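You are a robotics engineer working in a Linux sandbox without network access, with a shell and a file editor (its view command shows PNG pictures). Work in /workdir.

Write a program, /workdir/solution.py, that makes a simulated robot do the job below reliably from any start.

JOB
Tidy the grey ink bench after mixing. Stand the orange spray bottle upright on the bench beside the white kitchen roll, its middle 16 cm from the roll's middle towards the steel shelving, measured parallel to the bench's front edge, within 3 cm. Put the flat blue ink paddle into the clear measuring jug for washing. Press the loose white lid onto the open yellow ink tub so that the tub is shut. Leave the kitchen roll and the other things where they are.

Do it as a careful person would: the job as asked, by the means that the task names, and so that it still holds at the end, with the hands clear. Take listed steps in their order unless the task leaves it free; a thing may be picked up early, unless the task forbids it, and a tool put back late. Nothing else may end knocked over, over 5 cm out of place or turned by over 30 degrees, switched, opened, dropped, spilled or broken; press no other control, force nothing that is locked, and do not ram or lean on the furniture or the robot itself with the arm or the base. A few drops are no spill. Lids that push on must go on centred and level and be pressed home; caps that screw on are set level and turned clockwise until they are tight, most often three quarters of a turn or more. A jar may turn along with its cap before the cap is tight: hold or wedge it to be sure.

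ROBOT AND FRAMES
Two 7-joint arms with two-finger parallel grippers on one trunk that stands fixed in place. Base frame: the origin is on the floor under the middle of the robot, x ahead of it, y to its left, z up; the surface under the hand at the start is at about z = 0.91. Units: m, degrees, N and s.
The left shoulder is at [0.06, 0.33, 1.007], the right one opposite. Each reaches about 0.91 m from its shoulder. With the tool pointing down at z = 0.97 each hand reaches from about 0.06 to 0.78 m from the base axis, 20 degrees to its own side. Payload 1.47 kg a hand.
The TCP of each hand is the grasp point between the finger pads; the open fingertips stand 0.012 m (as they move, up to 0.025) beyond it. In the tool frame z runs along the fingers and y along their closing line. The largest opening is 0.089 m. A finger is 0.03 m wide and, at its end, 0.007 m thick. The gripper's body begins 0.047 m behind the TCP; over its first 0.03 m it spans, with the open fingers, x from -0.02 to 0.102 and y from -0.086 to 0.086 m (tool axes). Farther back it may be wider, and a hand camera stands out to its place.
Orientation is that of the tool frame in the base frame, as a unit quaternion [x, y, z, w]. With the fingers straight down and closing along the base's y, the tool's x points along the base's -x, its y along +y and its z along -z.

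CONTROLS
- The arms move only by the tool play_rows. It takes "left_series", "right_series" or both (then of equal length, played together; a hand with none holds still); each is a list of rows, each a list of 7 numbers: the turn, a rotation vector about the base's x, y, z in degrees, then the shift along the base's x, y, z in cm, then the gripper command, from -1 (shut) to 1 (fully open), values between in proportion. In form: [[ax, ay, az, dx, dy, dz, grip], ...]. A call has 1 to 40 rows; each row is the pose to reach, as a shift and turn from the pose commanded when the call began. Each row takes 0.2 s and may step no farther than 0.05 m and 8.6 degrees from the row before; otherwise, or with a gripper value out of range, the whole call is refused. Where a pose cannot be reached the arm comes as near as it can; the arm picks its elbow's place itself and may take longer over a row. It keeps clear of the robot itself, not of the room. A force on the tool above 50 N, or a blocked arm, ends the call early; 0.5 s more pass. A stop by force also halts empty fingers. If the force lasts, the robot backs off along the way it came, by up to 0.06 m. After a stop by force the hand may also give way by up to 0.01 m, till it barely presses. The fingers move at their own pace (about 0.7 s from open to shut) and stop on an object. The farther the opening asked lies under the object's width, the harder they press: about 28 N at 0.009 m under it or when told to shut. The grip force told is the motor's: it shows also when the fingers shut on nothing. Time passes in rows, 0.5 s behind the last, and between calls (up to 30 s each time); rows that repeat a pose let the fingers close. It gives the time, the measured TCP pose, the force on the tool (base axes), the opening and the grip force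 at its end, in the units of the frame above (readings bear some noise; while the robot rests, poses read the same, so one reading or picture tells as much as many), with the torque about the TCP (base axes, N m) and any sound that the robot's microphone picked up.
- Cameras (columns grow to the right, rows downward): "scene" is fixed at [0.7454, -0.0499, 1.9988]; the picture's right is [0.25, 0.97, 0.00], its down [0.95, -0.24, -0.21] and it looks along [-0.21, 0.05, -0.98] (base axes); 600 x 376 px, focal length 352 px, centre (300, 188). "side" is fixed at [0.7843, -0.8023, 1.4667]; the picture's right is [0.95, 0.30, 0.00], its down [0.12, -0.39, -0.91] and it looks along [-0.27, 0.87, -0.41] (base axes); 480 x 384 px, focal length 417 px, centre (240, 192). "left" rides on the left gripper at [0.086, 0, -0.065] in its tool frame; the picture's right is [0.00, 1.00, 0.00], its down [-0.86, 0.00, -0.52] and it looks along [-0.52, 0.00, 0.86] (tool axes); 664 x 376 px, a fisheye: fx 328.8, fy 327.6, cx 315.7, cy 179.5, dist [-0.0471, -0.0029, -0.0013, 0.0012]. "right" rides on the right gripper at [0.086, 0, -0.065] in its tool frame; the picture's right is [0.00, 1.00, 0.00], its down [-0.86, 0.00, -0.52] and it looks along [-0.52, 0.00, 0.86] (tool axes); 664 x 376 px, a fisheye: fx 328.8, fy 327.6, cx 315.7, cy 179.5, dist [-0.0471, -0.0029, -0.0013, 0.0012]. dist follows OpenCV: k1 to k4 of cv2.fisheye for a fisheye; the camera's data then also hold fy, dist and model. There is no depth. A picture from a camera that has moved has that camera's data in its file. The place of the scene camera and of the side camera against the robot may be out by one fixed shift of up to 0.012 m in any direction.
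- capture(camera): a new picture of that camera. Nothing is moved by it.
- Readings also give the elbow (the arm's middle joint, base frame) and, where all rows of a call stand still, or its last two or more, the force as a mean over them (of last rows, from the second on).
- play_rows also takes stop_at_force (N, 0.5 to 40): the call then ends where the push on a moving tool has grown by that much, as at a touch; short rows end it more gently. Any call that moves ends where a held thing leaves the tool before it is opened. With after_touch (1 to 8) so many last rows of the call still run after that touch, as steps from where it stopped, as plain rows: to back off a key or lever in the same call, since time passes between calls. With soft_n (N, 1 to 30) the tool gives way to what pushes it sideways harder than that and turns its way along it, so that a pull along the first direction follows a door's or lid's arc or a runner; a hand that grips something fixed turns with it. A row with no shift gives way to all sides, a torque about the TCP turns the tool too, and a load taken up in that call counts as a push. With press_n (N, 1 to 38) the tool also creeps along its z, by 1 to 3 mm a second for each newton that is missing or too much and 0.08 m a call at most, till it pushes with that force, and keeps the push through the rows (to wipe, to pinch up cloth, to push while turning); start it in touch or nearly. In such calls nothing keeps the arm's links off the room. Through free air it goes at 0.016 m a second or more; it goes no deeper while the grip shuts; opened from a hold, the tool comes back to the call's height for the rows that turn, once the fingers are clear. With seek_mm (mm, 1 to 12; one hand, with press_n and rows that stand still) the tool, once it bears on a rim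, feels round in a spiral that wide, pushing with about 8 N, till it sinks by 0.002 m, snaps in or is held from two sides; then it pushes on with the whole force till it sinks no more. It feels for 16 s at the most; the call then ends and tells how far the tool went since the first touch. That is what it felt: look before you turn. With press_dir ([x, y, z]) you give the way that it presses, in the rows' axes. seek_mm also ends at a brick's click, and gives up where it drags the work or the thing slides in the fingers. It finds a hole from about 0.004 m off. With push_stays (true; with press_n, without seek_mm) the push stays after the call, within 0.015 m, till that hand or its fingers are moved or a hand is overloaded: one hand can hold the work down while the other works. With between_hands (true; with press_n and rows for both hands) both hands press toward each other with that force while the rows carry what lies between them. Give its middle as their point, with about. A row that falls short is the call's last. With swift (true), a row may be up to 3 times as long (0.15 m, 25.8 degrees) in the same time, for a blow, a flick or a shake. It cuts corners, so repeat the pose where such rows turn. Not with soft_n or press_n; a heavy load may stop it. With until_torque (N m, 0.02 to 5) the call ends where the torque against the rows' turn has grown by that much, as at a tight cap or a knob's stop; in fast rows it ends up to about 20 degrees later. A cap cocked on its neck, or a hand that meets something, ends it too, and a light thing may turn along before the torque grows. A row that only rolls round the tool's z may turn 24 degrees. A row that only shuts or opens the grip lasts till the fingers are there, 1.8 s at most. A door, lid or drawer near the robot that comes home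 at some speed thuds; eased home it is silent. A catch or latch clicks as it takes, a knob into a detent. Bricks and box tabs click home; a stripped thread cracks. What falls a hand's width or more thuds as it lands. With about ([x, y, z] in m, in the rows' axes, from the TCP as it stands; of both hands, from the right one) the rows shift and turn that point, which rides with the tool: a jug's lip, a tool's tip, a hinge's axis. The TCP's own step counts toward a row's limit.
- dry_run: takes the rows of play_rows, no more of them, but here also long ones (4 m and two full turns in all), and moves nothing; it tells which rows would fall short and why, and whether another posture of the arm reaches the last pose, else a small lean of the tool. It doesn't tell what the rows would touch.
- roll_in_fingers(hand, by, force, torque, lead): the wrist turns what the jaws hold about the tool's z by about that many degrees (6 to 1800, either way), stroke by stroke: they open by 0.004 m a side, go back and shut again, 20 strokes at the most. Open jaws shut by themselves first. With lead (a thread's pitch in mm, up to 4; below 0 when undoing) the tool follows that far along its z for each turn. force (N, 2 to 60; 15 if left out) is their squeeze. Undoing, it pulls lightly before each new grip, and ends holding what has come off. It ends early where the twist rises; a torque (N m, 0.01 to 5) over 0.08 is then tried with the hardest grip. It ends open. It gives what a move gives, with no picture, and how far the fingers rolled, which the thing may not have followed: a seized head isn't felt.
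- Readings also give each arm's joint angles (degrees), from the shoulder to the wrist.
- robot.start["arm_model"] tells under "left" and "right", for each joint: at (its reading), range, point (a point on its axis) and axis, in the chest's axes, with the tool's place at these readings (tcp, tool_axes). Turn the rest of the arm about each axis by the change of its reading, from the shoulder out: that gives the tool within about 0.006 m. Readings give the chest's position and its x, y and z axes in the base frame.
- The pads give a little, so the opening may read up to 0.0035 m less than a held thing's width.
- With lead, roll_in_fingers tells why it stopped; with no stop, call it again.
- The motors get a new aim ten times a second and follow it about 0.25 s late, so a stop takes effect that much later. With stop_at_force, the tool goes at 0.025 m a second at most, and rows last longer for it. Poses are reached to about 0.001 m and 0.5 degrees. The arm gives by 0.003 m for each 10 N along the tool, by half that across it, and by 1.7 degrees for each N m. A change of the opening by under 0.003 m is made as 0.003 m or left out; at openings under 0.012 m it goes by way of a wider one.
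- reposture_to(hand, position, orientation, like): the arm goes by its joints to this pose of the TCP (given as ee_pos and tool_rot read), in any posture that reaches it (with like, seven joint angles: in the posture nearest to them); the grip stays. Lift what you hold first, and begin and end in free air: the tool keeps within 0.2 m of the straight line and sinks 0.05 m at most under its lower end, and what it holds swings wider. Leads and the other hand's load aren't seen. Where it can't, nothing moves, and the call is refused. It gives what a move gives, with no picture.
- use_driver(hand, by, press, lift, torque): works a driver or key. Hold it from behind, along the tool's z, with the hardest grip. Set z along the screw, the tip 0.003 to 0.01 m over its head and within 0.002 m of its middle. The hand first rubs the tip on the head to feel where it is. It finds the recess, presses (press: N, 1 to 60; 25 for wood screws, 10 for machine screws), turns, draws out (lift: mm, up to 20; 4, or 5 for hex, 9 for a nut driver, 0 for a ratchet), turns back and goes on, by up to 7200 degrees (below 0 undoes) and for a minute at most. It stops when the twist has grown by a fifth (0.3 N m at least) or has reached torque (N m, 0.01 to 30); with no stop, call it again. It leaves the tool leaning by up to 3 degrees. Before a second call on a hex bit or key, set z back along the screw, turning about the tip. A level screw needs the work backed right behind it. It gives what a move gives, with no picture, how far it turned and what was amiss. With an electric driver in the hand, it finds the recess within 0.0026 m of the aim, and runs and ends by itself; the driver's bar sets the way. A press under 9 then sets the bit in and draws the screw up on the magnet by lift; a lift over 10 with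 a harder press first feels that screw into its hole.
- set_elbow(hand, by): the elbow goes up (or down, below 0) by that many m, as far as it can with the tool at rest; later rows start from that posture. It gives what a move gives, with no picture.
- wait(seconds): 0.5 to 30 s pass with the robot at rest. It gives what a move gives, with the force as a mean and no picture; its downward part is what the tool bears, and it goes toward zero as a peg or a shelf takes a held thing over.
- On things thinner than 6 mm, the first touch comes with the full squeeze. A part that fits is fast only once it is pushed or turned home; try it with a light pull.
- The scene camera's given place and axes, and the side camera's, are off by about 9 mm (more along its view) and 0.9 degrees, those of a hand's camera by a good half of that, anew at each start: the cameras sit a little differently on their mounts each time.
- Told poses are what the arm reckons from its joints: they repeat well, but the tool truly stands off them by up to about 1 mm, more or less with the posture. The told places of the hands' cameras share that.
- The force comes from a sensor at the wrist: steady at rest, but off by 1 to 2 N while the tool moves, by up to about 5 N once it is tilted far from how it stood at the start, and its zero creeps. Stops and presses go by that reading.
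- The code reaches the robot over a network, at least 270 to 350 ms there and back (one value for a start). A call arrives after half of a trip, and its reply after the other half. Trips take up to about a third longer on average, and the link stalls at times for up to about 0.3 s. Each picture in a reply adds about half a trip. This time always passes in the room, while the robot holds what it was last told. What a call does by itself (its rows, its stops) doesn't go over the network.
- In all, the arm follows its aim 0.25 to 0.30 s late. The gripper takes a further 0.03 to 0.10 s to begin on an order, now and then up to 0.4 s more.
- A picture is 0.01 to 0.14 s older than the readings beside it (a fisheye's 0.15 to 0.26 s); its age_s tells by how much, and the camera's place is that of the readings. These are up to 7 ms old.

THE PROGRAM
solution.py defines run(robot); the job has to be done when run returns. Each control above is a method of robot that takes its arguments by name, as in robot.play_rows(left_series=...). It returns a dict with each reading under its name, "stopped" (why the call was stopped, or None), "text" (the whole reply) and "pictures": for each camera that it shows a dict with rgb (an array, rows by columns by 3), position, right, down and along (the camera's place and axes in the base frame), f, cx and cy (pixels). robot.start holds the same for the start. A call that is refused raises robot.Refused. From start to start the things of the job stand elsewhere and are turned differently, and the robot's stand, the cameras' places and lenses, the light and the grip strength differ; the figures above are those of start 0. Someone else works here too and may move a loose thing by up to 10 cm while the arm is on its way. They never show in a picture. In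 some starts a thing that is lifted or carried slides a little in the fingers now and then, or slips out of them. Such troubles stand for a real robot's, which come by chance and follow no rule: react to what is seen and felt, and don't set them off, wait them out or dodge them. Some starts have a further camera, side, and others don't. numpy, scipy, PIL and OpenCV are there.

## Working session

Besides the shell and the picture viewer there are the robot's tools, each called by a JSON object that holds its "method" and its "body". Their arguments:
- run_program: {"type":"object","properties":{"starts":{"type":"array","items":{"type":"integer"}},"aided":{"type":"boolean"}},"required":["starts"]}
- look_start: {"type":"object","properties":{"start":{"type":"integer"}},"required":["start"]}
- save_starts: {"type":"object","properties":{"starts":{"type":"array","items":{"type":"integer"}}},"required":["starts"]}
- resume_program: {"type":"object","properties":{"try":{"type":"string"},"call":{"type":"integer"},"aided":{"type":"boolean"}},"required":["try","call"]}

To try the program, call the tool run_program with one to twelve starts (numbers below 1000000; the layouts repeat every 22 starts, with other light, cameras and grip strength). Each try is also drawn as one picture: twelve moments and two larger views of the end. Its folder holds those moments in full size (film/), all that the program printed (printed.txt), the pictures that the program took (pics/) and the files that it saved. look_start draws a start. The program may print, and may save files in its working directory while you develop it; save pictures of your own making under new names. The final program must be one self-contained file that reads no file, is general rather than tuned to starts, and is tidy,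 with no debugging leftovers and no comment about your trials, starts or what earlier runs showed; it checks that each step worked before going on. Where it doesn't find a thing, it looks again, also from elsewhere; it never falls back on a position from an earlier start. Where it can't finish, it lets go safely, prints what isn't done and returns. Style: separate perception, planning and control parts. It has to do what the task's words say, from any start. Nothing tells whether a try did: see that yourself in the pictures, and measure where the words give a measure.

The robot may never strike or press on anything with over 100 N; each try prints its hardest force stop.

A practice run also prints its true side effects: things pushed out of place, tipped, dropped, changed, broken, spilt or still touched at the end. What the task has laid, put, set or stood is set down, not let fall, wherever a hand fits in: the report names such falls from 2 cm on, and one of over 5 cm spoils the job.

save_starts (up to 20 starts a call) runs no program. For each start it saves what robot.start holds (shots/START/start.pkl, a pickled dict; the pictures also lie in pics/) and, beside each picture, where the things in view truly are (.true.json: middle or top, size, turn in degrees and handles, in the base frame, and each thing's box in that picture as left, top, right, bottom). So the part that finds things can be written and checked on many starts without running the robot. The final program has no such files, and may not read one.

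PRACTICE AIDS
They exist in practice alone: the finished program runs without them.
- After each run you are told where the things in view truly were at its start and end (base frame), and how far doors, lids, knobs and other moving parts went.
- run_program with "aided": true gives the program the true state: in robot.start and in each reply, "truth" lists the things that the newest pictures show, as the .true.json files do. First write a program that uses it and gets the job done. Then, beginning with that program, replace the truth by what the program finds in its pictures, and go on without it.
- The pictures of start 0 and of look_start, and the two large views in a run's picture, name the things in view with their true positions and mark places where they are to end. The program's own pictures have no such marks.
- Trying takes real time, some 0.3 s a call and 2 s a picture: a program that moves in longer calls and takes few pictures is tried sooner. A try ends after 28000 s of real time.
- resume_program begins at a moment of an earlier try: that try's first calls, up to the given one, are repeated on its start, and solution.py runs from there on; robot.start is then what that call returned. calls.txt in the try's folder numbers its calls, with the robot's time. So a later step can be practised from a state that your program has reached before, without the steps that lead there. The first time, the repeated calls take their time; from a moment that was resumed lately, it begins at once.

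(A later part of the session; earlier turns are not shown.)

```bash
cd /workdir; cat src/p2a_paths.py src/p2c_lid.py
```

```text
# =============================================================================
# Planning: paths, grasps and places, rated on a model of the whole robot
# =============================================================================

BLOCKED = 1000.0
TRAITS = 15
EASY_POSTURE = np.array([0, -46, 0, 115, 0, 69, 0]) * DEG


def reaching(position, tilt, yaw=0.0):
    """Tool pose with the fingers raised forward from straight down, camera on top."""
    return pose(position, about(Z, yaw) @ about(Y, -tilt) @ axes_from(-Z, X))


def ready_pose(hand):
    return reaching((0.40, 0.33 * SIDE[hand], 1.31), 42 * DEG)


def aside_pose(hand):
    return reaching((0.30, 0.45 * SIDE[hand], 1.36), 50 * DEG, -20 * DEG * SIDE[hand])


def blend(start, end, share, long_way=False):
    """Orientations (n, k, 3, 3) between two: the tool's axis swings over by the
    shortest way while the tool twists about it, the short or the long way round."""
    normal = np.cross(start[..., 2], end[..., 2])
    angle = np.arctan2(norm(normal), (start[..., 2] * end[..., 2]).sum(-1))
    swing = unit(normal) * angle[..., None]
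    rest = (rotation(swing) @ start).swapaxes(-1, -2) @ end
    twist = np.arctan2(rest[..., 1, 0], rest[..., 0, 0])
    twist = twist - 2 * np.pi * np.sign(twist) * long_way
    swung = rotation(swing[..., None, :] * share[..., None]) @ start[..., None, :, :]
    return swung @ about(Z, twist[..., None] * share)


def line(start, end, steps=4):
    """Straight paths (..., steps, 4, 4) that begin one step after the start."""
    share = np.arange(1, steps + 1) / steps
    first, last = place_of(start)[..., None, :], place_of(end)[..., None, :]
    return pose(first + (last - first) * share[:, None],
                blend(axes_of(start), axes_of(end), share))


def curves(start, ends, traits, steps=22):
    """An arched path from the start to each of the ends. Its shape follows from a row of
    TRAITS numbers, which are meant to be drawn from a normal distribution."""
    bulges, bow, shares = np.split(traits, (6, 9), 1)
    spread, early, late, begin, finish, way_round = ndtr(shares).T[..., None]
    time = np.arange(1, steps + 1) / steps
    share = (time + (1 - np.cos(np.pi * time)) / 2)[:, None] / 2
    first, last = place_of(start), place_of(ends)
    inner = [first + (last - first) * along + spread * (0.12 * Z + 0.11 * bulge) for along, bulge
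             in ((0.4 * early, bulges[:, :3]), (0.2 + 0.75 * late, bulges[:, 3:]))]
    weights = (1 - share) ** (3, 2, 1, 0) * share ** (0, 1, 2, 3) * (1, 3, 3, 1)
    places = weights @ np.stack([np.broadcast_to(first, last.shape), *inner, last], 1)
    begin, finish = 0.35 * spread * begin, 0.35 * spread * finish
    turned = np.clip((share.T - begin) / (1 - begin - finish), 0, 1)
    axes = blend(axes_of(start), axes_of(ends), turned, way_round[:, 0] < 0.3)
    return pose(places, rotation((0.3 * spread * bow)[:, None] * np.sin(np.pi * share)) @ axes)


class Leg(NamedTuple):
    """A stretch of motion, as alternative tool paths (n, k, 4, 4)."""
    paths: np.ndarray
    opening: float
    skip: tuple = ()          # things that are no obstacle to it
    load: np.ndarray = None   # balls round what is carried, in the tool frame
    low: bool = False         # the fingers are meant to come down to the bench
    alone: bool = False       # the other arm will not stand where it is now


class Stance(NamedTuple):
    """How an arm stands."""
    tool: np.ndarray
    joints: np.ndarray
    opening: float


class Route(NamedTuple):
    """A path, which of the ends it leads to, its cost and the joints when all is done."""
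    path: np.ndarray
    index: int
    cost: float
    joints: np.ndarray


class Planner:
    """Finds motions for one arm at a time, given the scene and the robot's state."""

    def __init__(self, state, scene):
        self.state, self.scene, self.arms = state, scene, state.arms
        self.random = np.random.default_rng(0)

    def body(self, hand, joints, leg):
        """Centres (n, k, m, 3) and radii of the balls round the arm and its load."""
        centres, radii = self.arms[hand].balls(joints.reshape(-1, 7), leg.opening)
        centres = centres.reshape(joints.shape[:2] + (-1, 3))
        if leg.load is not None:
            centres = np.concatenate([centres, transform(leg.paths, leg.load[:, :3])], 2)
            radii = np.r_[radii, leg.load[:, 3]]
        return centres, radii

    def gaps(self, centres, radii, leg, other_arm):
        """The room (n, k) round a body at each step of its paths."""
        first_link = len(hand_balls(0))
        gaps = self.scene.distance(centres, leg.skip)
        above = centres[..., 2] - BENCH
        above[..., first_link:first_link + 2] = 1.0
        if leg.low:
            fingers = above[..., :FINGER_BALLS]
            fingers[fingers > radii[:FINGER_BALLS] - 0.001] = 1.0
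        gaps = np.minimum(np.minimum(gaps, above), norm(centres[..., :2]) - 0.06) - radii
        gaps = gaps.min(-1)
        if other_arm is not None:
            other, sizes = other_arm
            for i in range(FINGER_BALLS - 4, len(sizes)):
                apart = norm(centres - other[..., i, None, :]) - radii - sizes[i]
                gaps = np.minimum(gaps, apart.min(-1) - 0.005)
        return gaps

    def strain(self, hand, start, joints, misses):
        """Cost of joint paths: their length, and nearness to limits and singularities."""
        low, high = self.arms[hand].limits
        margin = np.minimum(joints - low, high - joints)
        margin[..., 3] = np.minimum(joints[..., 3] - 15 * DEG, 162 * DEG - joints[..., 3])
        margin = margin.min((1, 2))
        start = np.broadcast_to(start, joints[:, 0].shape)[:, None]
        steps = np.diff(joints, axis=1, prepend=start)
        straight_wrist = np.exp(-(joints[..., 5] / (12 * DEG)) ** 2).mean(1)
        twisted = (joints[:, -1, [2, 4]] ** 2).sum(1)
        cost = (0.08 * norm(steps).sum(1) + 0.3 * (steps ** 2).sum(2).max(1) + 0.1 * twisted
                + straight_wrist + np.exp(-np.maximum(margin, 0) / (8 * DEG)))
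        return cost + BLOCKED * ((misses.max(1) > 0.002) | (margin < 3 * DEG))

    def rate(self, hand, start, leg, least=0.0):
        """End postures and costs of a leg's paths; less room than least blocks one."""
        joints, misses = self.arms[hand].follow(start, leg.paths)
        cost = self.strain(hand, start, joints, misses)
        able = cost < BLOCKED
        if able.any():
            leg = leg._replace(paths=leg.paths[able])
            centres, radii = self.body(hand, joints[able], leg)
            other = None if leg.alone else self.state.balls(OTHER[hand])
            gaps = self.gaps(centres, radii, leg, other)
            tight = np.exp(-np.maximum(gaps, 0) / 0.012)
            cost[able] += 1.5 * (tight.max(1) + tight.mean(1)) + 8 * tight.max(1) ** 4
            cost[able] += BLOCKED * (gaps.min(1) < least)
            if leg.load is not None:
                cost[able] += self.hazard(centres[:, :, -len(leg.load):], leg)
        return joints[:, -1], cost

    def hazard(self, load, leg):
        """Cost of carrying things high, over other things, over the ink or off the bench."""
        height = load[..., 2].min(2) - BENCH
        outside = np.maximum(0.05 - self.scene.inset(load.mean(2)), 0)
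        below = load * (1, 1, 0) + (BENCH + 0.03) * Z
        room = (self.scene.distance(below, leg.skip) - leg.load[:, 3]).min(2)
        cost = 8 * height + 40 * outside + 6 * expit(-room / 0.01)
        if "tub" in self.scene.things:
            from_ink = norm((load - place_of(self.scene.things["tub"]))[..., :2]).min(2)
            cost += 40 * np.maximum(TUB_RADIUS + 0.03 - from_ink, 0)
        return cost.mean(1)

    def plausible(self, hand, tools, opening, skip=()):
        """Which tool poses are roughly in reach and leave the gripper itself free."""
        balls = hand_balls(opening)
        wrists = place_of(backed(tools, 0.247))
        able = (norm(wrists - self.arms[hand].shoulder) < 0.73) & (wrists[:, 2] > BENCH + 0.04)
        leg = Leg(tools[able, None], opening, skip, low=True)
        able[able] = self.gaps(transform(leg.paths, balls[:, :3]), balls[:, 3], leg, None)[:, 0] > 0
        return able

    def postures(self, hand, tools):
        """The joints with which the arm would come to tool poses from its ready pose."""
        return self.arms[hand].follow(EASY_POSTURE, line(ready_pose(hand), tools, 7))[0][:, -1]

    def stance(self, hand):
        return Stance(self.state.pose(hand), self.state.joints(hand), self.state.opening(hand))

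    def room_at(self, hand, stance, leg):
        leg = leg._replace(paths=stance.tool[None, None])
        centres, radii = self.body(hand, stance.joints[None, None], leg)
        return self.gaps(centres, radii, leg, self.state.balls(OTHER[hand])).min()

    def route(self, hand, ends, skip=(), load=None, then=(), costs=0.0, tries=160,
              stance=None, homing=0.0, polish=0):
        """The best path through free air to one of the ends, from a stance or from where
        the arm is. The legs in then, which hold one path for each end, must be possible
        after it. Homing is how much it matters that the arm ends in an easy posture, and
        polish how many times the best paths are varied in search of better ones."""
        ends, stance = ends.reshape(-1, 4, 4), stance or self.stance(hand)
        leg = Leg(None, stance.opening, skip, load)
        least = min(self.room_at(hand, stance, leg) - 0.002, 0.003)

        def best_of(chosen, traits):
            paths = curves(stance.tool, ends[chosen], traits)
            joints, cost = self.rate(hand, stance.joints, leg._replace(paths=paths), least)
            cost += np.broadcast_to(costs, len(ends))[chosen] + homing * norm(joints - EASY_POSTURE)
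            for later in then:
                later = later._replace(paths=later.paths.reshape(len(ends), -1, 4, 4)[chosen])
                joints, more = self.rate(hand, joints, later)
                cost += more
            order = np.argsort(cost)[:8]
            best = order[0]
            return Route(paths[best], chosen[best], cost[best], joints[best]), chosen[order], traits[order]

        for count in (tries, 3 * tries) if len(ends) else ():
            route, chosen, traits = best_of(np.arange(count) % len(ends),
                                            self.random.normal(size=(count, TRAITS)))
            if route.cost < BLOCKED:
                for _ in range(polish):
                    changes = self.random.normal(size=(16, *traits.shape)) * np.linspace(0, 0.8, 16)[:, None, None]
                    route, chosen, traits = best_of(np.tile(chosen, 16), np.vstack(traits + changes))
                return route
        raise Setback(f"there is no free way for the {hand} hand")

    def viewpoint(self, hand, target, distance, slant):
        """A path to where the hand's camera has a free look at a target, from about
        that distance; slant is how far from straight above it may well look."""
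        count = 120
        lean = self.random.normal(0, slant, (count, 3)) * (1, 1, 0)
        eyes = target + unit(Z + lean) * distance * self.random.uniform(0.9, 1.5, (count, 1))
        cameras = pose(eyes, axes_from(target - eyes, about(Z, self.random.uniform(-4, 1, count)) @ X))
        tools = cameras @ pose(axes=about(X, -0.12)) @ inverse(CAMERA_IN_TOOL)
        centres, radii = self.state.balls(OTHER[hand])
        sight = np.linspace(eyes, target, 12)[:-2]
        hidden = (norm(sight[..., None, :] - centres) - radii).min((0, 2)) < 0.03
        hidden |= self.scene.distance(sight[:-2]).min(0) < 0.0
        costs = 0.5 * norm(lean) / slant + 2 * norm(eyes - target) / distance + 5 * hidden
        return self.route(hand, tools, costs=costs, tries=3 * count)


# ----- The lid is wider than a gripper opens, so both hands clamp it between them -----

CLAMP_OPENING = 0.045     # half open, the two fingers of a hand cradle the lid's edge
CLAMP_RADIUS = 0.0748     # from the lid's middle to a TCP when its fingers touch
WIDE = 0.086              # the same where the hands come and go
CLAMP_HEIGHT = fingertip_reach(CLAMP_OPENING) + 0.0012
CARRY_HEIGHT = TUB_HEIGHT + 0.018
LOOK_HEIGHT = TUB_HEIGHT + 0.09    # from here the hands' cameras see the rim past the lid
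HOOK_TILT = 7 * DEG
SLIDE_COST = 4.0


def clamp_pose(hand, lids, radius=CLAMP_RADIUS):
    """A hand's pose at the edge of lids whose x axes point to the left hand."""
    outward = SIDE[hand] * X
    return lids @ pose(radius * outward + CLAMP_HEIGHT * Z, axes_from(-Z, outward))


def hooked(tubs, way, beyond, depth, tilt):
    """Lids tilted down to the left hand (way 1) or to the right one (way -1), with their
    low edge that far beyond and below the rim of tubs."""
    edge = way * TUB_RADIUS * X
    low = edge + way * beyond * X + (TUB_HEIGHT - depth) * Z
    return tubs @ pose(low, about(Y, way * tilt)) @ pose(-edge)


def finger_poses(places):
    """Tool poses that point straight down with shut fingertips on a place, variously turned."""
    return pose(places + fingertip_reach(0) * Z,
                about(Z, np.arange(0, 360, 30) * DEG) @ axes_from(-Z, X))


class Clamp(NamedTuple):
    """Where the lid is taken up and where the tub stands, both turned as the hands are."""
    lid: np.ndarray
    tub: np.ndarray


class Lidding:
    """Plans how the lid gets onto the tub, if need be after being slid to a freer place."""

    def __init__(self, planner):
        self.planner, self.scene = planner, planner.scene

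    def legs(self, hand, clamp):
        """One hand's way down to the lid, up, across to the tub, and down and away."""
        beside, leaving = (clamp_pose(hand, end, WIDE) for end in clamp)
        aloft = [at_height(end, CARRY_HEIGHT) for end in clamp]
        below = ("tub",) if raised(clamp.lid) else ()
        tilted = np.stack([hooked(clamp.tub, way, 0, 0, HOOK_TILT) for way in (1, 0, -1)], -3)
        stages = [
            (line(shifted(beside, 0.09 * Z), beside, 3), below),
            (clamp_pose(hand, line(clamp.lid, aloft[0], 3)), below),
            (clamp_pose(hand, np.concatenate([line(*aloft, 6), tilted], -3)), ("tub",)),
            (line(shifted(leaving, LID_SEAT * Z), shifted(leaving, LOOK_HEIGHT * Z)), ("tub",))]
        return [Leg(paths, CLAMP_OPENING, ("lid", *skip), low=True, alone=True)
                for paths, skip in stages]

    def costs(self, clamps, starts=None):
        """Costs of alternative clamps, for the arms in these postures or in their usual ones."""
        total, bodies = 0, []
        for hand in HANDS:
            legs = self.legs(hand, clamps)
            joints = starts[hand] if starts else self.planner.postures(hand, legs[0].paths[:, 0])
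            whole = legs[0]._replace(paths=np.concatenate([leg.paths for leg in legs], 1))
            bodies.append(self.planner.body(
                hand, self.planner.arms[hand].follow(joints, whole.paths)[0], whole))
            for leg in legs:
                joints, cost = self.planner.rate(hand, joints, leg)
                total = total + cost / 4
        (left, sizes), (right, _) = bodies
        links = slice(-len(LINK_BALLS), None)
        apart = np.minimum(*((norm(arm[:, :, links, None] - other[:, :, None]) - sizes[links, None]
                              - sizes).min((1, 2, 3)) for arm, other in ((left, right), (right, left))))
        carried = line(*(at_height(end, CARRY_HEIGHT) for end in clamps), 8)
        total += crowding(apart, 0.012) + crowding(room_for("lid", carried, self.scene, ("tub",)).min(1), 0.005)
        return np.where(total < BLOCKED / 4, total, BLOCKED)

    def free_headings(self, places, height=0.0):
        """For places on the bench, all ways of turning the clamp that leave the hands free."""
        poses = pose(places[:, None], about(Z, np.arange(-15, 196, 15) * DEG))
        flat = shifted(poses.reshape(-1, 4, 4), height * Z)
        free = [self.planner.plausible(hand, clamp_pose(hand, flat, WIDE), CLAMP_OPENING, ("lid",))
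                for hand in HANDS]
        return poses.reshape(-1, 4, 4)[free[0] & free[1]]

    def slides(self):
        """Places to which the lid can be slid in a straight line."""
        here = place_of(self.scene.things["lid"])
        places = here + np.vstack([circle(12) * length for length in (0.03, 0.06, 0.1, 0.14)])
        room = room_for("lid", line(pose(here), pose(places), 8), self.scene).min(1)
        least = min(0.01, room_for("lid", pose(here), self.scene))
        return places[(room >= least) & (self.scene.inset(places) > LID_RADIUS + 0.02)]

    def best_clamp(self, lids, starts=None):
        """The cost of the best clamp that begins at one of these poses, and that clamp."""
        tubs = self.free_headings(place_of(self.scene.things["tub"])[None], TUB_HEIGHT)
        first, last = np.nonzero(lids[:, :3, 0] @ tubs[:, :3, 0].T > np.cos(80 * DEG))
        tried = self.planner.random.permutation(len(first))[:400]
        if not len(tried):
            return BLOCKED, None
        clamps = Clamp(lids[first[tried]], tubs[last[tried]])
        turned = 1 - (clamps.lid[:, :3, 0] * clamps.tub[:, :3, 0]).sum(1)
        slid = norm(place_of(clamps.lid - self.scene.things["lid"]))
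        costs = self.costs(clamps, starts) + 12 * slid + 2 * turned
        return costs.min(), Clamp(*(end[costs.argmin()] for end in clamps))

    def clamp(self):
        """The best clamp; its lid may lie elsewhere than the lid does now."""
        lid = self.scene.things["lid"]
        cost, clamp = self.best_clamp(self.free_headings(place_of(lid)[None]))
        if cost > 1.75 * SLIDE_COST and not raised(lid):
            other_cost, other = self.best_clamp(self.free_headings(self.slides()))
            if other_cost + SLIDE_COST < cost:
                return other
        if cost >= BLOCKED:
            raise Setback("the hands cannot get round the lid")
        return clamp

    def onward(self):
        """The clamp that brings the lid from the hands to the tub."""
        starts = {hand: self.planner.state.joints(hand) for hand in HANDS}
        cost, clamp = self.best_clamp(self.scene.things["lid"][None], starts)
        if cost >= BLOCKED:
            raise Setback("the hands cannot take the lid to the tub")
        return clamp

    def way_to_clamp(self, hand, clamp):
        legs = self.legs(hand, clamp)
        above = shifted(clamp_pose(hand, clamp.lid, WIDE), 0.09 * Z)
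        return self.planner.route(hand, above, then=legs, tries=320).path

    def best_finger(self, start, end):
        """The hand, and its tool poses, for pushing down on the lid from start to end."""
        choices = []
        for hand in HANDS:
            tools = finger_poses(start)
            joints = self.planner.postures(hand, tools)
            leg = self.finger_leg(tools, end - start)._replace(alone=True)
            choices.append((hand, options(tools).best(4, self.planner.rate(hand, joints, leg)[1])))
        hand, tools = min(choices, key=lambda choice: choice[1].costs.min(initial=BLOCKED))
        if not len(tools.poses):
            raise Setback("no hand can push down on the lid")
        return hand, tools.poses

    def finger_leg(self, tools, slide):
        ends = shifted(tools, slide)
        stages = (shifted(tools, 0.05 * Z), tools, ends, shifted(ends, 0.05 * Z))
        paths = np.concatenate([line(*stage, 3) for stage in zip(stages, stages[1:])], 1)
        return Leg(paths, 0.0, ("lid", "tub") if raised(tools) else ("lid",), low=True)

    def way_to_finger(self, hand, tools, slide):
        return self.planner.route(hand, shifted(tools, 0.05 * Z), then=[self.finger_leg(tools, slide)]).path
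```

```bash
cd /workdir; cat src/p4_job.py
```

```text
# =============================================================================
# The job: the three steps, each checked and if need be tried again
# =============================================================================

THINGS = ("bottle", "paddle", "brush", "tub", "roll", "lid", "jug")
STATIONS = (
    (("left", ready_pose("left")), ("right", ready_pose("right"))),
    (("left", reaching((0.58, 0.36, 1.31), 35 * DEG, 15 * DEG)),
     ("right", reaching((0.58, -0.10, 1.31), 48 * DEG, 20 * DEG))),
    (("right", reaching((0.58, -0.32, 1.31), 35 * DEG, -10 * DEG)),
     ("left", reaching((0.58, 0.10, 1.31), 48 * DEG, -20 * DEG))),
    (("left", reaching((0.36, 0.40, 1.31), 30 * DEG, -10 * DEG)),
     ("right", reaching((0.36, 0.0, 1.26), 25 * DEG, 45 * DEG))))
NEEDED_FOR = {"bottle": "roll", "paddle": "jug", "lid": "tub"}
GUARD = 8.0              # a push of so many newtons ends a move close to things
HOOKINGS = ((1, 0.0), (-1, 0.0), (1, 0.003), (-1, -0.003), (1, 0.0))    # way, offset sideways


class Worker:
    """Moves the arms about and keeps the scene true; the steps build on this."""

    def __init__(self, robot):
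        self.driver, self.scene = Driver(robot), Scene()
        self.eyes, self.planner = Eyes(self.driver, self.scene), Planner(self.driver, self.scene)
        self.things = self.scene.things
        self.busy = ()    # the hands that must stay where they are

    def go(self, hand, tool, **options):
        self.driver.move({hand: self.planner.route(hand, tool, **options).path})

    def free_hands(self):
        return [hand for hand in HANDS if hand not in self.busy]

    def release(self):
        self.busy, self.scene.carried = (), None

    def stand_aside(self):
        """Take the free hands out of the way, the higher one first."""
        for hand in sorted(self.free_hands(), key=lambda hand: -self.driver.pose(hand)[2, 3]):
            if norm(place_of(self.driver.pose(hand) - aside_pose(hand))) > 0.01:
                self.go(hand, aside_pose(hand), homing=1.0)

    def tour(self):
        """Views of the whole bench from many sides."""
        views = []
        for station in STATIONS:
            for hand, tool in station:
                if hand not in self.busy:
                    with suppress(Setback):
                        self.go(hand, tool)
            views += self.eyes.look(*self.free_hands())
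        with suppress(Setback):
            self.stand_aside()
        return views + self.eyes.look(*self.eyes.fixed)

    def survey(self):
        first = [self.eyes.view(*item) for item in self.driver.robot.start["pictures"].items()]
        views = self.tour()
        self.eyes.learn_room(first + views)
        self.eyes.find(views, THINGS)

    def require(self, *names):
        """Make sure that these things are in the scene, looking for them if they are not."""
        for name in names:
            if name not in self.things:
                self.stand_aside()
                self.eyes.find(self.eyes.look(), [name])
                if name in self.things:
                    self.relocate(name)
        if not all(name in self.things for name in names):
            views = self.tour()
            missing = self.eyes.review(views, self.scene.resting()).missing
            self.eyes.find(views, [name for name in THINGS
                                   if name in missing or name not in self.things])
        for name in names:
            if name not in self.things:
                raise Setback(f"the {name} is nowhere to be seen")

    def close_views(self, target, distance=0.3, slants=(0.3, 0.6)):
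        """Views of a place from nearby, taken with whichever free hand gets there best."""
        views = []
        for slant in slants:
            routes = {}
            for hand in self.free_hands():
                with suppress(Setback):
                    routes[hand] = self.planner.viewpoint(hand, target, distance, slant)
            if routes:
                hand = min(routes, key=lambda hand: routes[hand].cost)
                self.driver.move({hand: routes[hand].path})
                views += self.eyes.look(hand)
        return views

    def relocate(self, name):
        """Look closely at a thing that is in doubt; it is struck out if it isn't there."""
        self.stand_aside()
        views = self.eyes.look(*self.eyes.fixed)
        self.eyes.review(views, [name])
        close = self.close_views(SHAPES[name].middle_at(self.things[name]))
        if not self.eyes.review(views + close, [name]).missing:
            self.eyes.measure(views + close, name)
        elif close or not self.busy:
            self.eyes.find(views + close, [name])
        self.stand_aside()

    def confirm(self, *needed):
        """Check with all cameras that things are where they were thought to be, and look
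        closer if needed ones don't show. Gives the views, unless something has been moved."""
        views, before = self.eyes.look(), dict(self.things)
        moved, missing, unseen = self.eyes.review(views, self.scene.resting())
        for name in moved + [name for name in missing + unseen if name in needed]:
            self.relocate(name)
        for name, was in before.items():
            if name not in self.things or has_moved(name, was, self.things[name]):
                raise Setback(f"the {name} is not where it was")
        return views


class Hold(NamedTuple):
    """What a hand holds and how, and from where it was taken."""
    name: str
    hand: str
    grasp: np.ndarray
    origin: np.ndarray


class Carrier:
    """Takes the bottle or the paddle one stage nearer to where it belongs."""

    def __init__(self, worker):
        self.worker, self.driver, self.eyes = worker, worker.driver, worker.eyes
        self.things, self.transfers = worker.things, Transfers(worker.planner)
        self.hold, self.opening = None, OPEN    # how far the fingers open to come and go

    def advance(self, name):
        try:
            self.worker.require(name, NEEDED_FOR[name])
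        except Setback:
            self.let_go()    # with both hands free the search goes better
            raise
        try:
            destinations = self.transfers.destinations(name) if self.hold else self.pick(name)
            if part_at(name, self.hold.grasp) == "neck":
                self.drag(destinations)
            else:
                self.place(destinations, NEEDED_FOR[name])
        finally:
            self.follow_load()

    def pick(self, name):
        """Take hold of a thing; gives the destinations with which that was planned."""
        self.worker.stand_aside()
        _, hand, grasp, path, destinations = self.transfers.plan(name)
        self.opening = APPROACH_OPENING[part_at(name, grasp)]
        self.driver.grip(hand, self.opening)
        self.driver.move({hand: path})
        self.worker.busy = (hand,)
        try:
            self.reach(hand, name, grasp)
        except Setback:
            self.transfers.failures.append((name, hand, grasp))
            self.withdraw(hand)
            raise
        tool, origin = self.driver.pose(hand), self.things[name]
        self.hold = Hold(name, hand, inverse(origin) @ tool, origin)
        self.worker.scene.carried = name
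        if part_at(name, grasp) != "neck":
            self.driver.play({hand: shifted(tool, lift_for(name, self.worker.scene))}, 0.2)
        return destinations

    def drag(self, end):
        _, hand, grasp, _ = self.hold
        self.driver.play({hand: shifted(end @ grasp, 0.002 * Z)}, 0.12, stop_at_force=1.5 * GUARD)
        self.follow_load()
        self.withdraw(hand)

    def reach(self, hand, name, grasp):
        """Close in on a thing, correcting by what the hand's camera shows, and grip it."""
        self.eyes.measure(self.worker.confirm(name), name)
        for distance in (BACK_OFF / 2, 0.0):
            self.driver.move({hand: backed(self.things[name] @ grasp, distance)}, 0.15,
                             stop_at_force=GUARD)
            if self.eyes.measure(self.eyes.look(hand), name) is False:
                raise Setback(f"the {name} is no longer before the fingers")
        self.driver.grip(hand, 0.0)
        if abs(self.driver.opening(hand) - held_width(name, grasp)) > 0.008:
            raise Setback(f"the fingers did not close on the {name} as they should")

    def withdraw(self, hand):
        self.driver.grip(hand, self.opening)
        self.hold = None
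        self.worker.release()
        self.driver.play({hand: backed(self.driver.pose(hand), BACK_OFF)}, 0.15, stop_at_force=GUARD)

    def follow_load(self):
        """Move what is held along in the scene, or strike it out if it has slipped away."""
        if self.hold:
            name, hand, grasp, _ = self.hold
            tool = self.driver.pose(hand)
            self.things[name] = tool @ inverse(grasp)
            if self.driver.opening(hand) < 0.006:
                del self.things[name]
                self.hold = None
                self.worker.release()
                inward = unit(self.driver.arms[hand].shoulder - place_of(tool))
                self.driver.play({hand: shifted(tool, 0.07 * Z + 0.02 * inward)}, 0.25,
                                 stop_at_force=GUARD)
                raise Setback(f"the {name} has slipped out of the fingers")

    def regard(self, views=None):
        """Update how the thing sits in the fingers; gives the thing's pose."""
        self.follow_load()
        name, hand, grasp, _ = self.hold
        views = views or self.eyes.look(hand, *self.eyes.fixed)
        self.hold = self.hold._replace(grasp=self.eyes.grasp_seen(views, hand, name, grasp))
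        self.follow_load()
        return self.things[name]

    def place(self, destinations, *needed):
        self.regard()
        name, hand, planned, _ = self.hold
        way, goal = self.transfers.way_to_place(hand, name, planned, destinations)
        self.driver.move({hand: way.path}, 0.6)
        self.follow_load()
        self.regard(self.worker.confirm(*needed))
        if displacement(name, inverse(planned), inverse(self.hold.grasp)) > 0.02:
            raise Setback(f"the {name} has shifted in the fingers")
        self.lower(goal)
        self.withdraw(hand)

    def lower(self, goal):
        """Set the thing down from above, and take it up again unless it rests as planned."""
        name, hand, grasp, _ = self.hold
        tool = goal @ grasp
        above = shifted(tool, (self.driver.pose(hand) - tool)[2, 3] * Z)
        self.driver.move({hand: above}, 0.3)
        if name == "bottle":
            rests = self.driver.touch(hand, tool) and displacement(name, goal, self.regard()) < 0.012
        else:
            self.driver.touch(hand, tool, beyond=0.004)
            self.follow_load()
            rests = displacement(name, goal, self.things[name]) < 0.015
        if not rests:
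            self.driver.move({hand: above}, 0.25)
            raise Setback(f"the {name} did not come to rest as planned")

    def let_go(self):
        """Put what is still held back where it came from, or else down where it is."""
        if self.hold:
            with suppress(Setback):
                self.place([options(self.hold.origin)])
        if self.hold:
            hand = self.hold.hand
            self.driver.touch(hand, at_height(self.driver.pose(hand), 0.02))
            self.follow_load()
            self.withdraw(hand)


class Closer:
    """Brings the lid onto the tub and presses it home."""

    def __init__(self, worker):
        self.worker, self.driver, self.eyes = worker, worker.driver, worker.eyes
        self.things, self.lidding = worker.things, Lidding(worker.planner)
        self.pressed = self.home = False
        self.hanging = 0.0    # what the hands read as borne while the lid hangs free

    def advance(self, _):
        self.worker.require("lid", "tub")
        self.worker.stand_aside()
        if self.centred() and not self.pressed:
            self.press()
            return
        clamp = self.lidding.clamp()
        slide = place_of(clamp.lid - self.things["lid"])
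        if norm(slide) > 0.001:
            self.slide(slide)
        else:
            self.bring(clamp)

    def centred(self):
        lid, tub = self.things["lid"], self.things["tub"]
        return raised(lid) and norm(place_of(lid - tub)[:2]) < 0.005

    def push_down(self, forces, slide=0 * Z):
        """Push on the lid's middle with shut fingers, with one force after the other
        until it snaps; gives the height down to which the fingertips came."""
        top = place_of(self.things["lid"]) + LID_HEIGHT * Z
        hand, tools = self.lidding.best_finger(top, top + slide)
        self.driver.grip(hand, 0.0)
        self.driver.move({hand: self.lidding.way_to_finger(hand, tools, slide)})
        self.worker.busy, snaps = (hand,), self.driver.snaps
        try:
            self.worker.confirm("lid")
            if not self.driver.touch(hand, shifted(self.driver.pose(hand), -0.05 * Z)):
                raise Setback("the fingers did not meet the lid")
            for force in forces:
                if self.driver.snaps == snaps:
                    self.driver.press(hand, force, slide)
            return self.driver.pose(hand)[2, 3] - fingertip_reach(0) - BENCH
        finally:
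            self.worker.busy = ()
            self.driver.move({hand: shifted(self.driver.pose(hand), 0.06 * Z)}, 0.4)

    def slide(self, slide):
        self.push_down([6.0], slide)
        self.things["lid"] = shifted(self.things["lid"], slide)

    def press(self):
        snaps = self.driver.snaps
        height = self.push_down([24.0, 34.0])
        self.pressed = True
        self.home = self.driver.snaps > snaps or height < LID_SEAT + LID_HEIGHT - 0.0005
        if not self.home:
            raise Setback("the lid did not snap home")
        self.things["lid"] = at_height(self.things["lid"], LID_SEAT)

    def spread(self, lid, rise=0.0, pace=0.15, **options):
        """Bring both hands to just outside the edge of a lid."""
        self.driver.span = WIDE
        self.driver.move({hand: clamp_pose(hand, shifted(lid, rise * Z), WIDE) for hand in HANDS},
                         pace, **options)

    def bring(self, clamp):
        for hand in HANDS:
            self.driver.grip(hand, CLAMP_OPENING)
            self.driver.move({hand: self.lidding.way_to_clamp(hand, clamp)})
        self.worker.busy, self.driver.span = HANDS, WIDE
        self.pressed = self.home = False
        try:
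            self.take(clamp)
            self.deliver(clamp)
        finally:
            self.let_go()

    def take(self, clamp):
        self.eyes.measure(self.worker.confirm("lid"), "lid")
        lid = pose(place_of(self.things["lid"]), axes_of(clamp.lid))
        self.spread(lid, 0.09)
        self.spread(lid, stop_at_force=GUARD)
        if self.eyes.measure(self.eyes.look(*HANDS), "lid") is False:
            raise Setback("the lid is no longer between the hands")
        self.driver.tare()
        self.driver.carry(lid, 0.06, CLAMP_RADIUS)
        self.worker.scene.carried = "lid"
        self.tighten(lid)

    def tighten(self, lid):
        """Close in on the lid until the hands squeeze it firmly."""
        for _ in range(7):
            self.things["lid"] = self.driver.clamped()[0]
            if self.driver.squeeze() > 0.75 * SQUEEZE:
                return
            self.driver.carry(lid)
        del self.things["lid"]
        raise Setback("the hands do not hold the lid")

    def carry(self, goal, pace):
        for _ in range(3):
            arrived = self.driver.carry(goal, pace)
            self.tighten(goal if arrived else self.driver.clamped()[0])
            if arrived:
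                return
        raise Setback("the lid cannot be carried on")

    def carry_to(self, place, height):
        """Take the lid across at carrying height, and then to that height over a place."""
        if norm(place_of(place - self.things["lid"])[:2]) > 0.012:
            self.carry(at_height(self.things["lid"], CARRY_HEIGHT), 0.3)
            self.carry(at_height(place, CARRY_HEIGHT), 0.4)
        self.carry(at_height(place, height), 0.3)

    def deliver(self, clamp):
        """Lay the lid on the tub; if that fails, take it back to where it lay."""
        origin = self.things["lid"]
        try:
            for way, offset in HOOKINGS:
                clamp = self.sight_tub(clamp)
                if self.hook(clamp.tub @ pose(offset * Y), way):
                    break
            self.set_down()
        except Setback:
            if "lid" in self.things:
                self.carry_to(origin, origin[2, 3] - BENCH)
            raise
        self.things["tub"] = at_height(self.things["lid"], 0.0)

    def sight_tub(self, clamp):
        """Hold the lid high over the tub, following that if it has been moved; gives the
        clamp with the tub where the cameras then show it."""
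        for _ in range(3):
            self.carry_to(pose(place_of(self.things["tub"]), axes_of(clamp.tub)), LOOK_HEIGHT)
            views = self.eyes.look()
            if self.eyes.measure(views, "tub"):
                return clamp._replace(tub=pose(place_of(self.things["tub"]), axes_of(clamp.tub)))
            if self.eyes.review(views, ["tub"]).missing:
                break
            clamp = self.lidding.onward()
        del self.things["tub"]
        raise Setback("the tub is not where it was")

    def hook(self, tub, way):
        """Dip the lid's edge outside the rim, draw it against the rim, which centres it,
        and level it; tells whether it has then sunk over the rim all round."""
        self.carry(hooked(tub, way, 0.004, -0.004, HOOK_TILT), 0.3)
        self.hanging = self.driver.borne()
        for depth in (0.002, 0.0035):
            self.carry(hooked(tub, way, 0.004, depth, HOOK_TILT), 0.05)
            if self.bears():
                break
        self.carry(hooked(tub, way, -0.004, depth, HOOK_TILT), 0.03)
        self.carry(hooked(tub, way, -0.005, 0.0035, HOOK_TILT / 3), 0.05)
        self.carry(hooked(tub, way, -0.006, 0.0035, 0.0), 0.05)
        return not self.bears()

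    def bears(self):
        """Whether something pushes against the lid from below."""
        return self.driver.borne() - self.hanging > 2.0

    def set_down(self):
        """Let the lid down step by step below the rim's level, until the tub bears it."""
        for depth in np.arange(0.005, 0.013, 0.0015):
            if self.bears():
                return
            self.carry(at_height(self.things["lid"], TUB_HEIGHT - depth), 0.05)
        raise Setback("the lid does not come to rest on the tub")

    def let_go(self):
        """Open the clamp and draw the hands up out of it."""
        if self.worker.busy:
            self.worker.release()
            lid = self.driver.clamped()[0]
            self.driver.carry(lid, 0.1, WIDE)
            self.spread(lid, 0.08, 0.4)


class Job:
    """Goes through the steps in their order and tells what is left undone."""

    ROUNDS, PASSES = 10, 3

    def __init__(self, robot):
        self.worker, self.refused = Worker(robot), robot.Refused
        self.things = self.worker.things
        self.carrier, self.closer = Carrier(self.worker), Closer(self.worker)
        self.steps = {
            "bottle": (self.carrier, self.bottle_stands, "stand the bottle beside the roll"),
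            "paddle": (self.carrier, self.paddle_is_in, "put the paddle into the jug"),
            "lid": (self.closer, self.tub_is_shut, "press the lid onto the tub")}

    def bottle_stands(self):
        bottle = self.things["bottle"]
        return (bottle[2, 0] > np.cos(10 * DEG)
                and norm(place_of(bottle) - bottle_goal(self.worker.scene)) < 0.022)

    def paddle_is_in(self):
        ends = transform(self.things["paddle"], PADDLE_HALF * np.array([X, -X]))
        ends = seen_from(self.things["jug"], ends)
        low, high = ends[np.argsort(ends[:, 2])]
        return norm(low[:2]) < JUG_RADIUS and low[2] < 0.04 and high[2] > JUG_HEIGHT

    def tub_is_shut(self):
        return self.closer.home and self.worker.scene.covered()

    def is_done(self, name):
        return {name, NEEDED_FOR[name]} <= set(self.worker.scene.resting()) and self.steps[name][1]()

    def attempt(self, action, *arguments):
        try:
            action(*arguments)
        except (Setback, self.refused) as setback:
            print(f"Setback: {setback}.")

    def look_over(self, name):
        if name in self.things:
            self.worker.relocate(name)
        self.worker.require(name, NEEDED_FOR[name])
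        if self.is_done(name):
            self.worker.confirm(NEEDED_FOR[name])

    def work_on(self, name):
        doer = self.steps[name][0]
        for _ in range(self.ROUNDS):
            if self.is_done(name):
                return
            self.attempt(doer.advance, name)
            if not self.worker.busy:
                self.attempt(self.look_over, name)
        self.attempt(doer.let_go)

    def run(self):
        self.worker.survey()
        for _ in range(self.PASSES):
            for name in self.steps:
                self.work_on(name)
            self.attempt(self.worker.stand_aside)
            self.attempt(self.worker.confirm, *NEEDED_FOR, *NEEDED_FOR.values())
            undone = [words for name, (_, _, words) in self.steps.items() if not self.is_done(name)]
            if not undone:
                break
        print("Not done: " + "; ".join(undone) if undone else "The bench is tidy.")


def run(robot):
    Job(robot).run()
```

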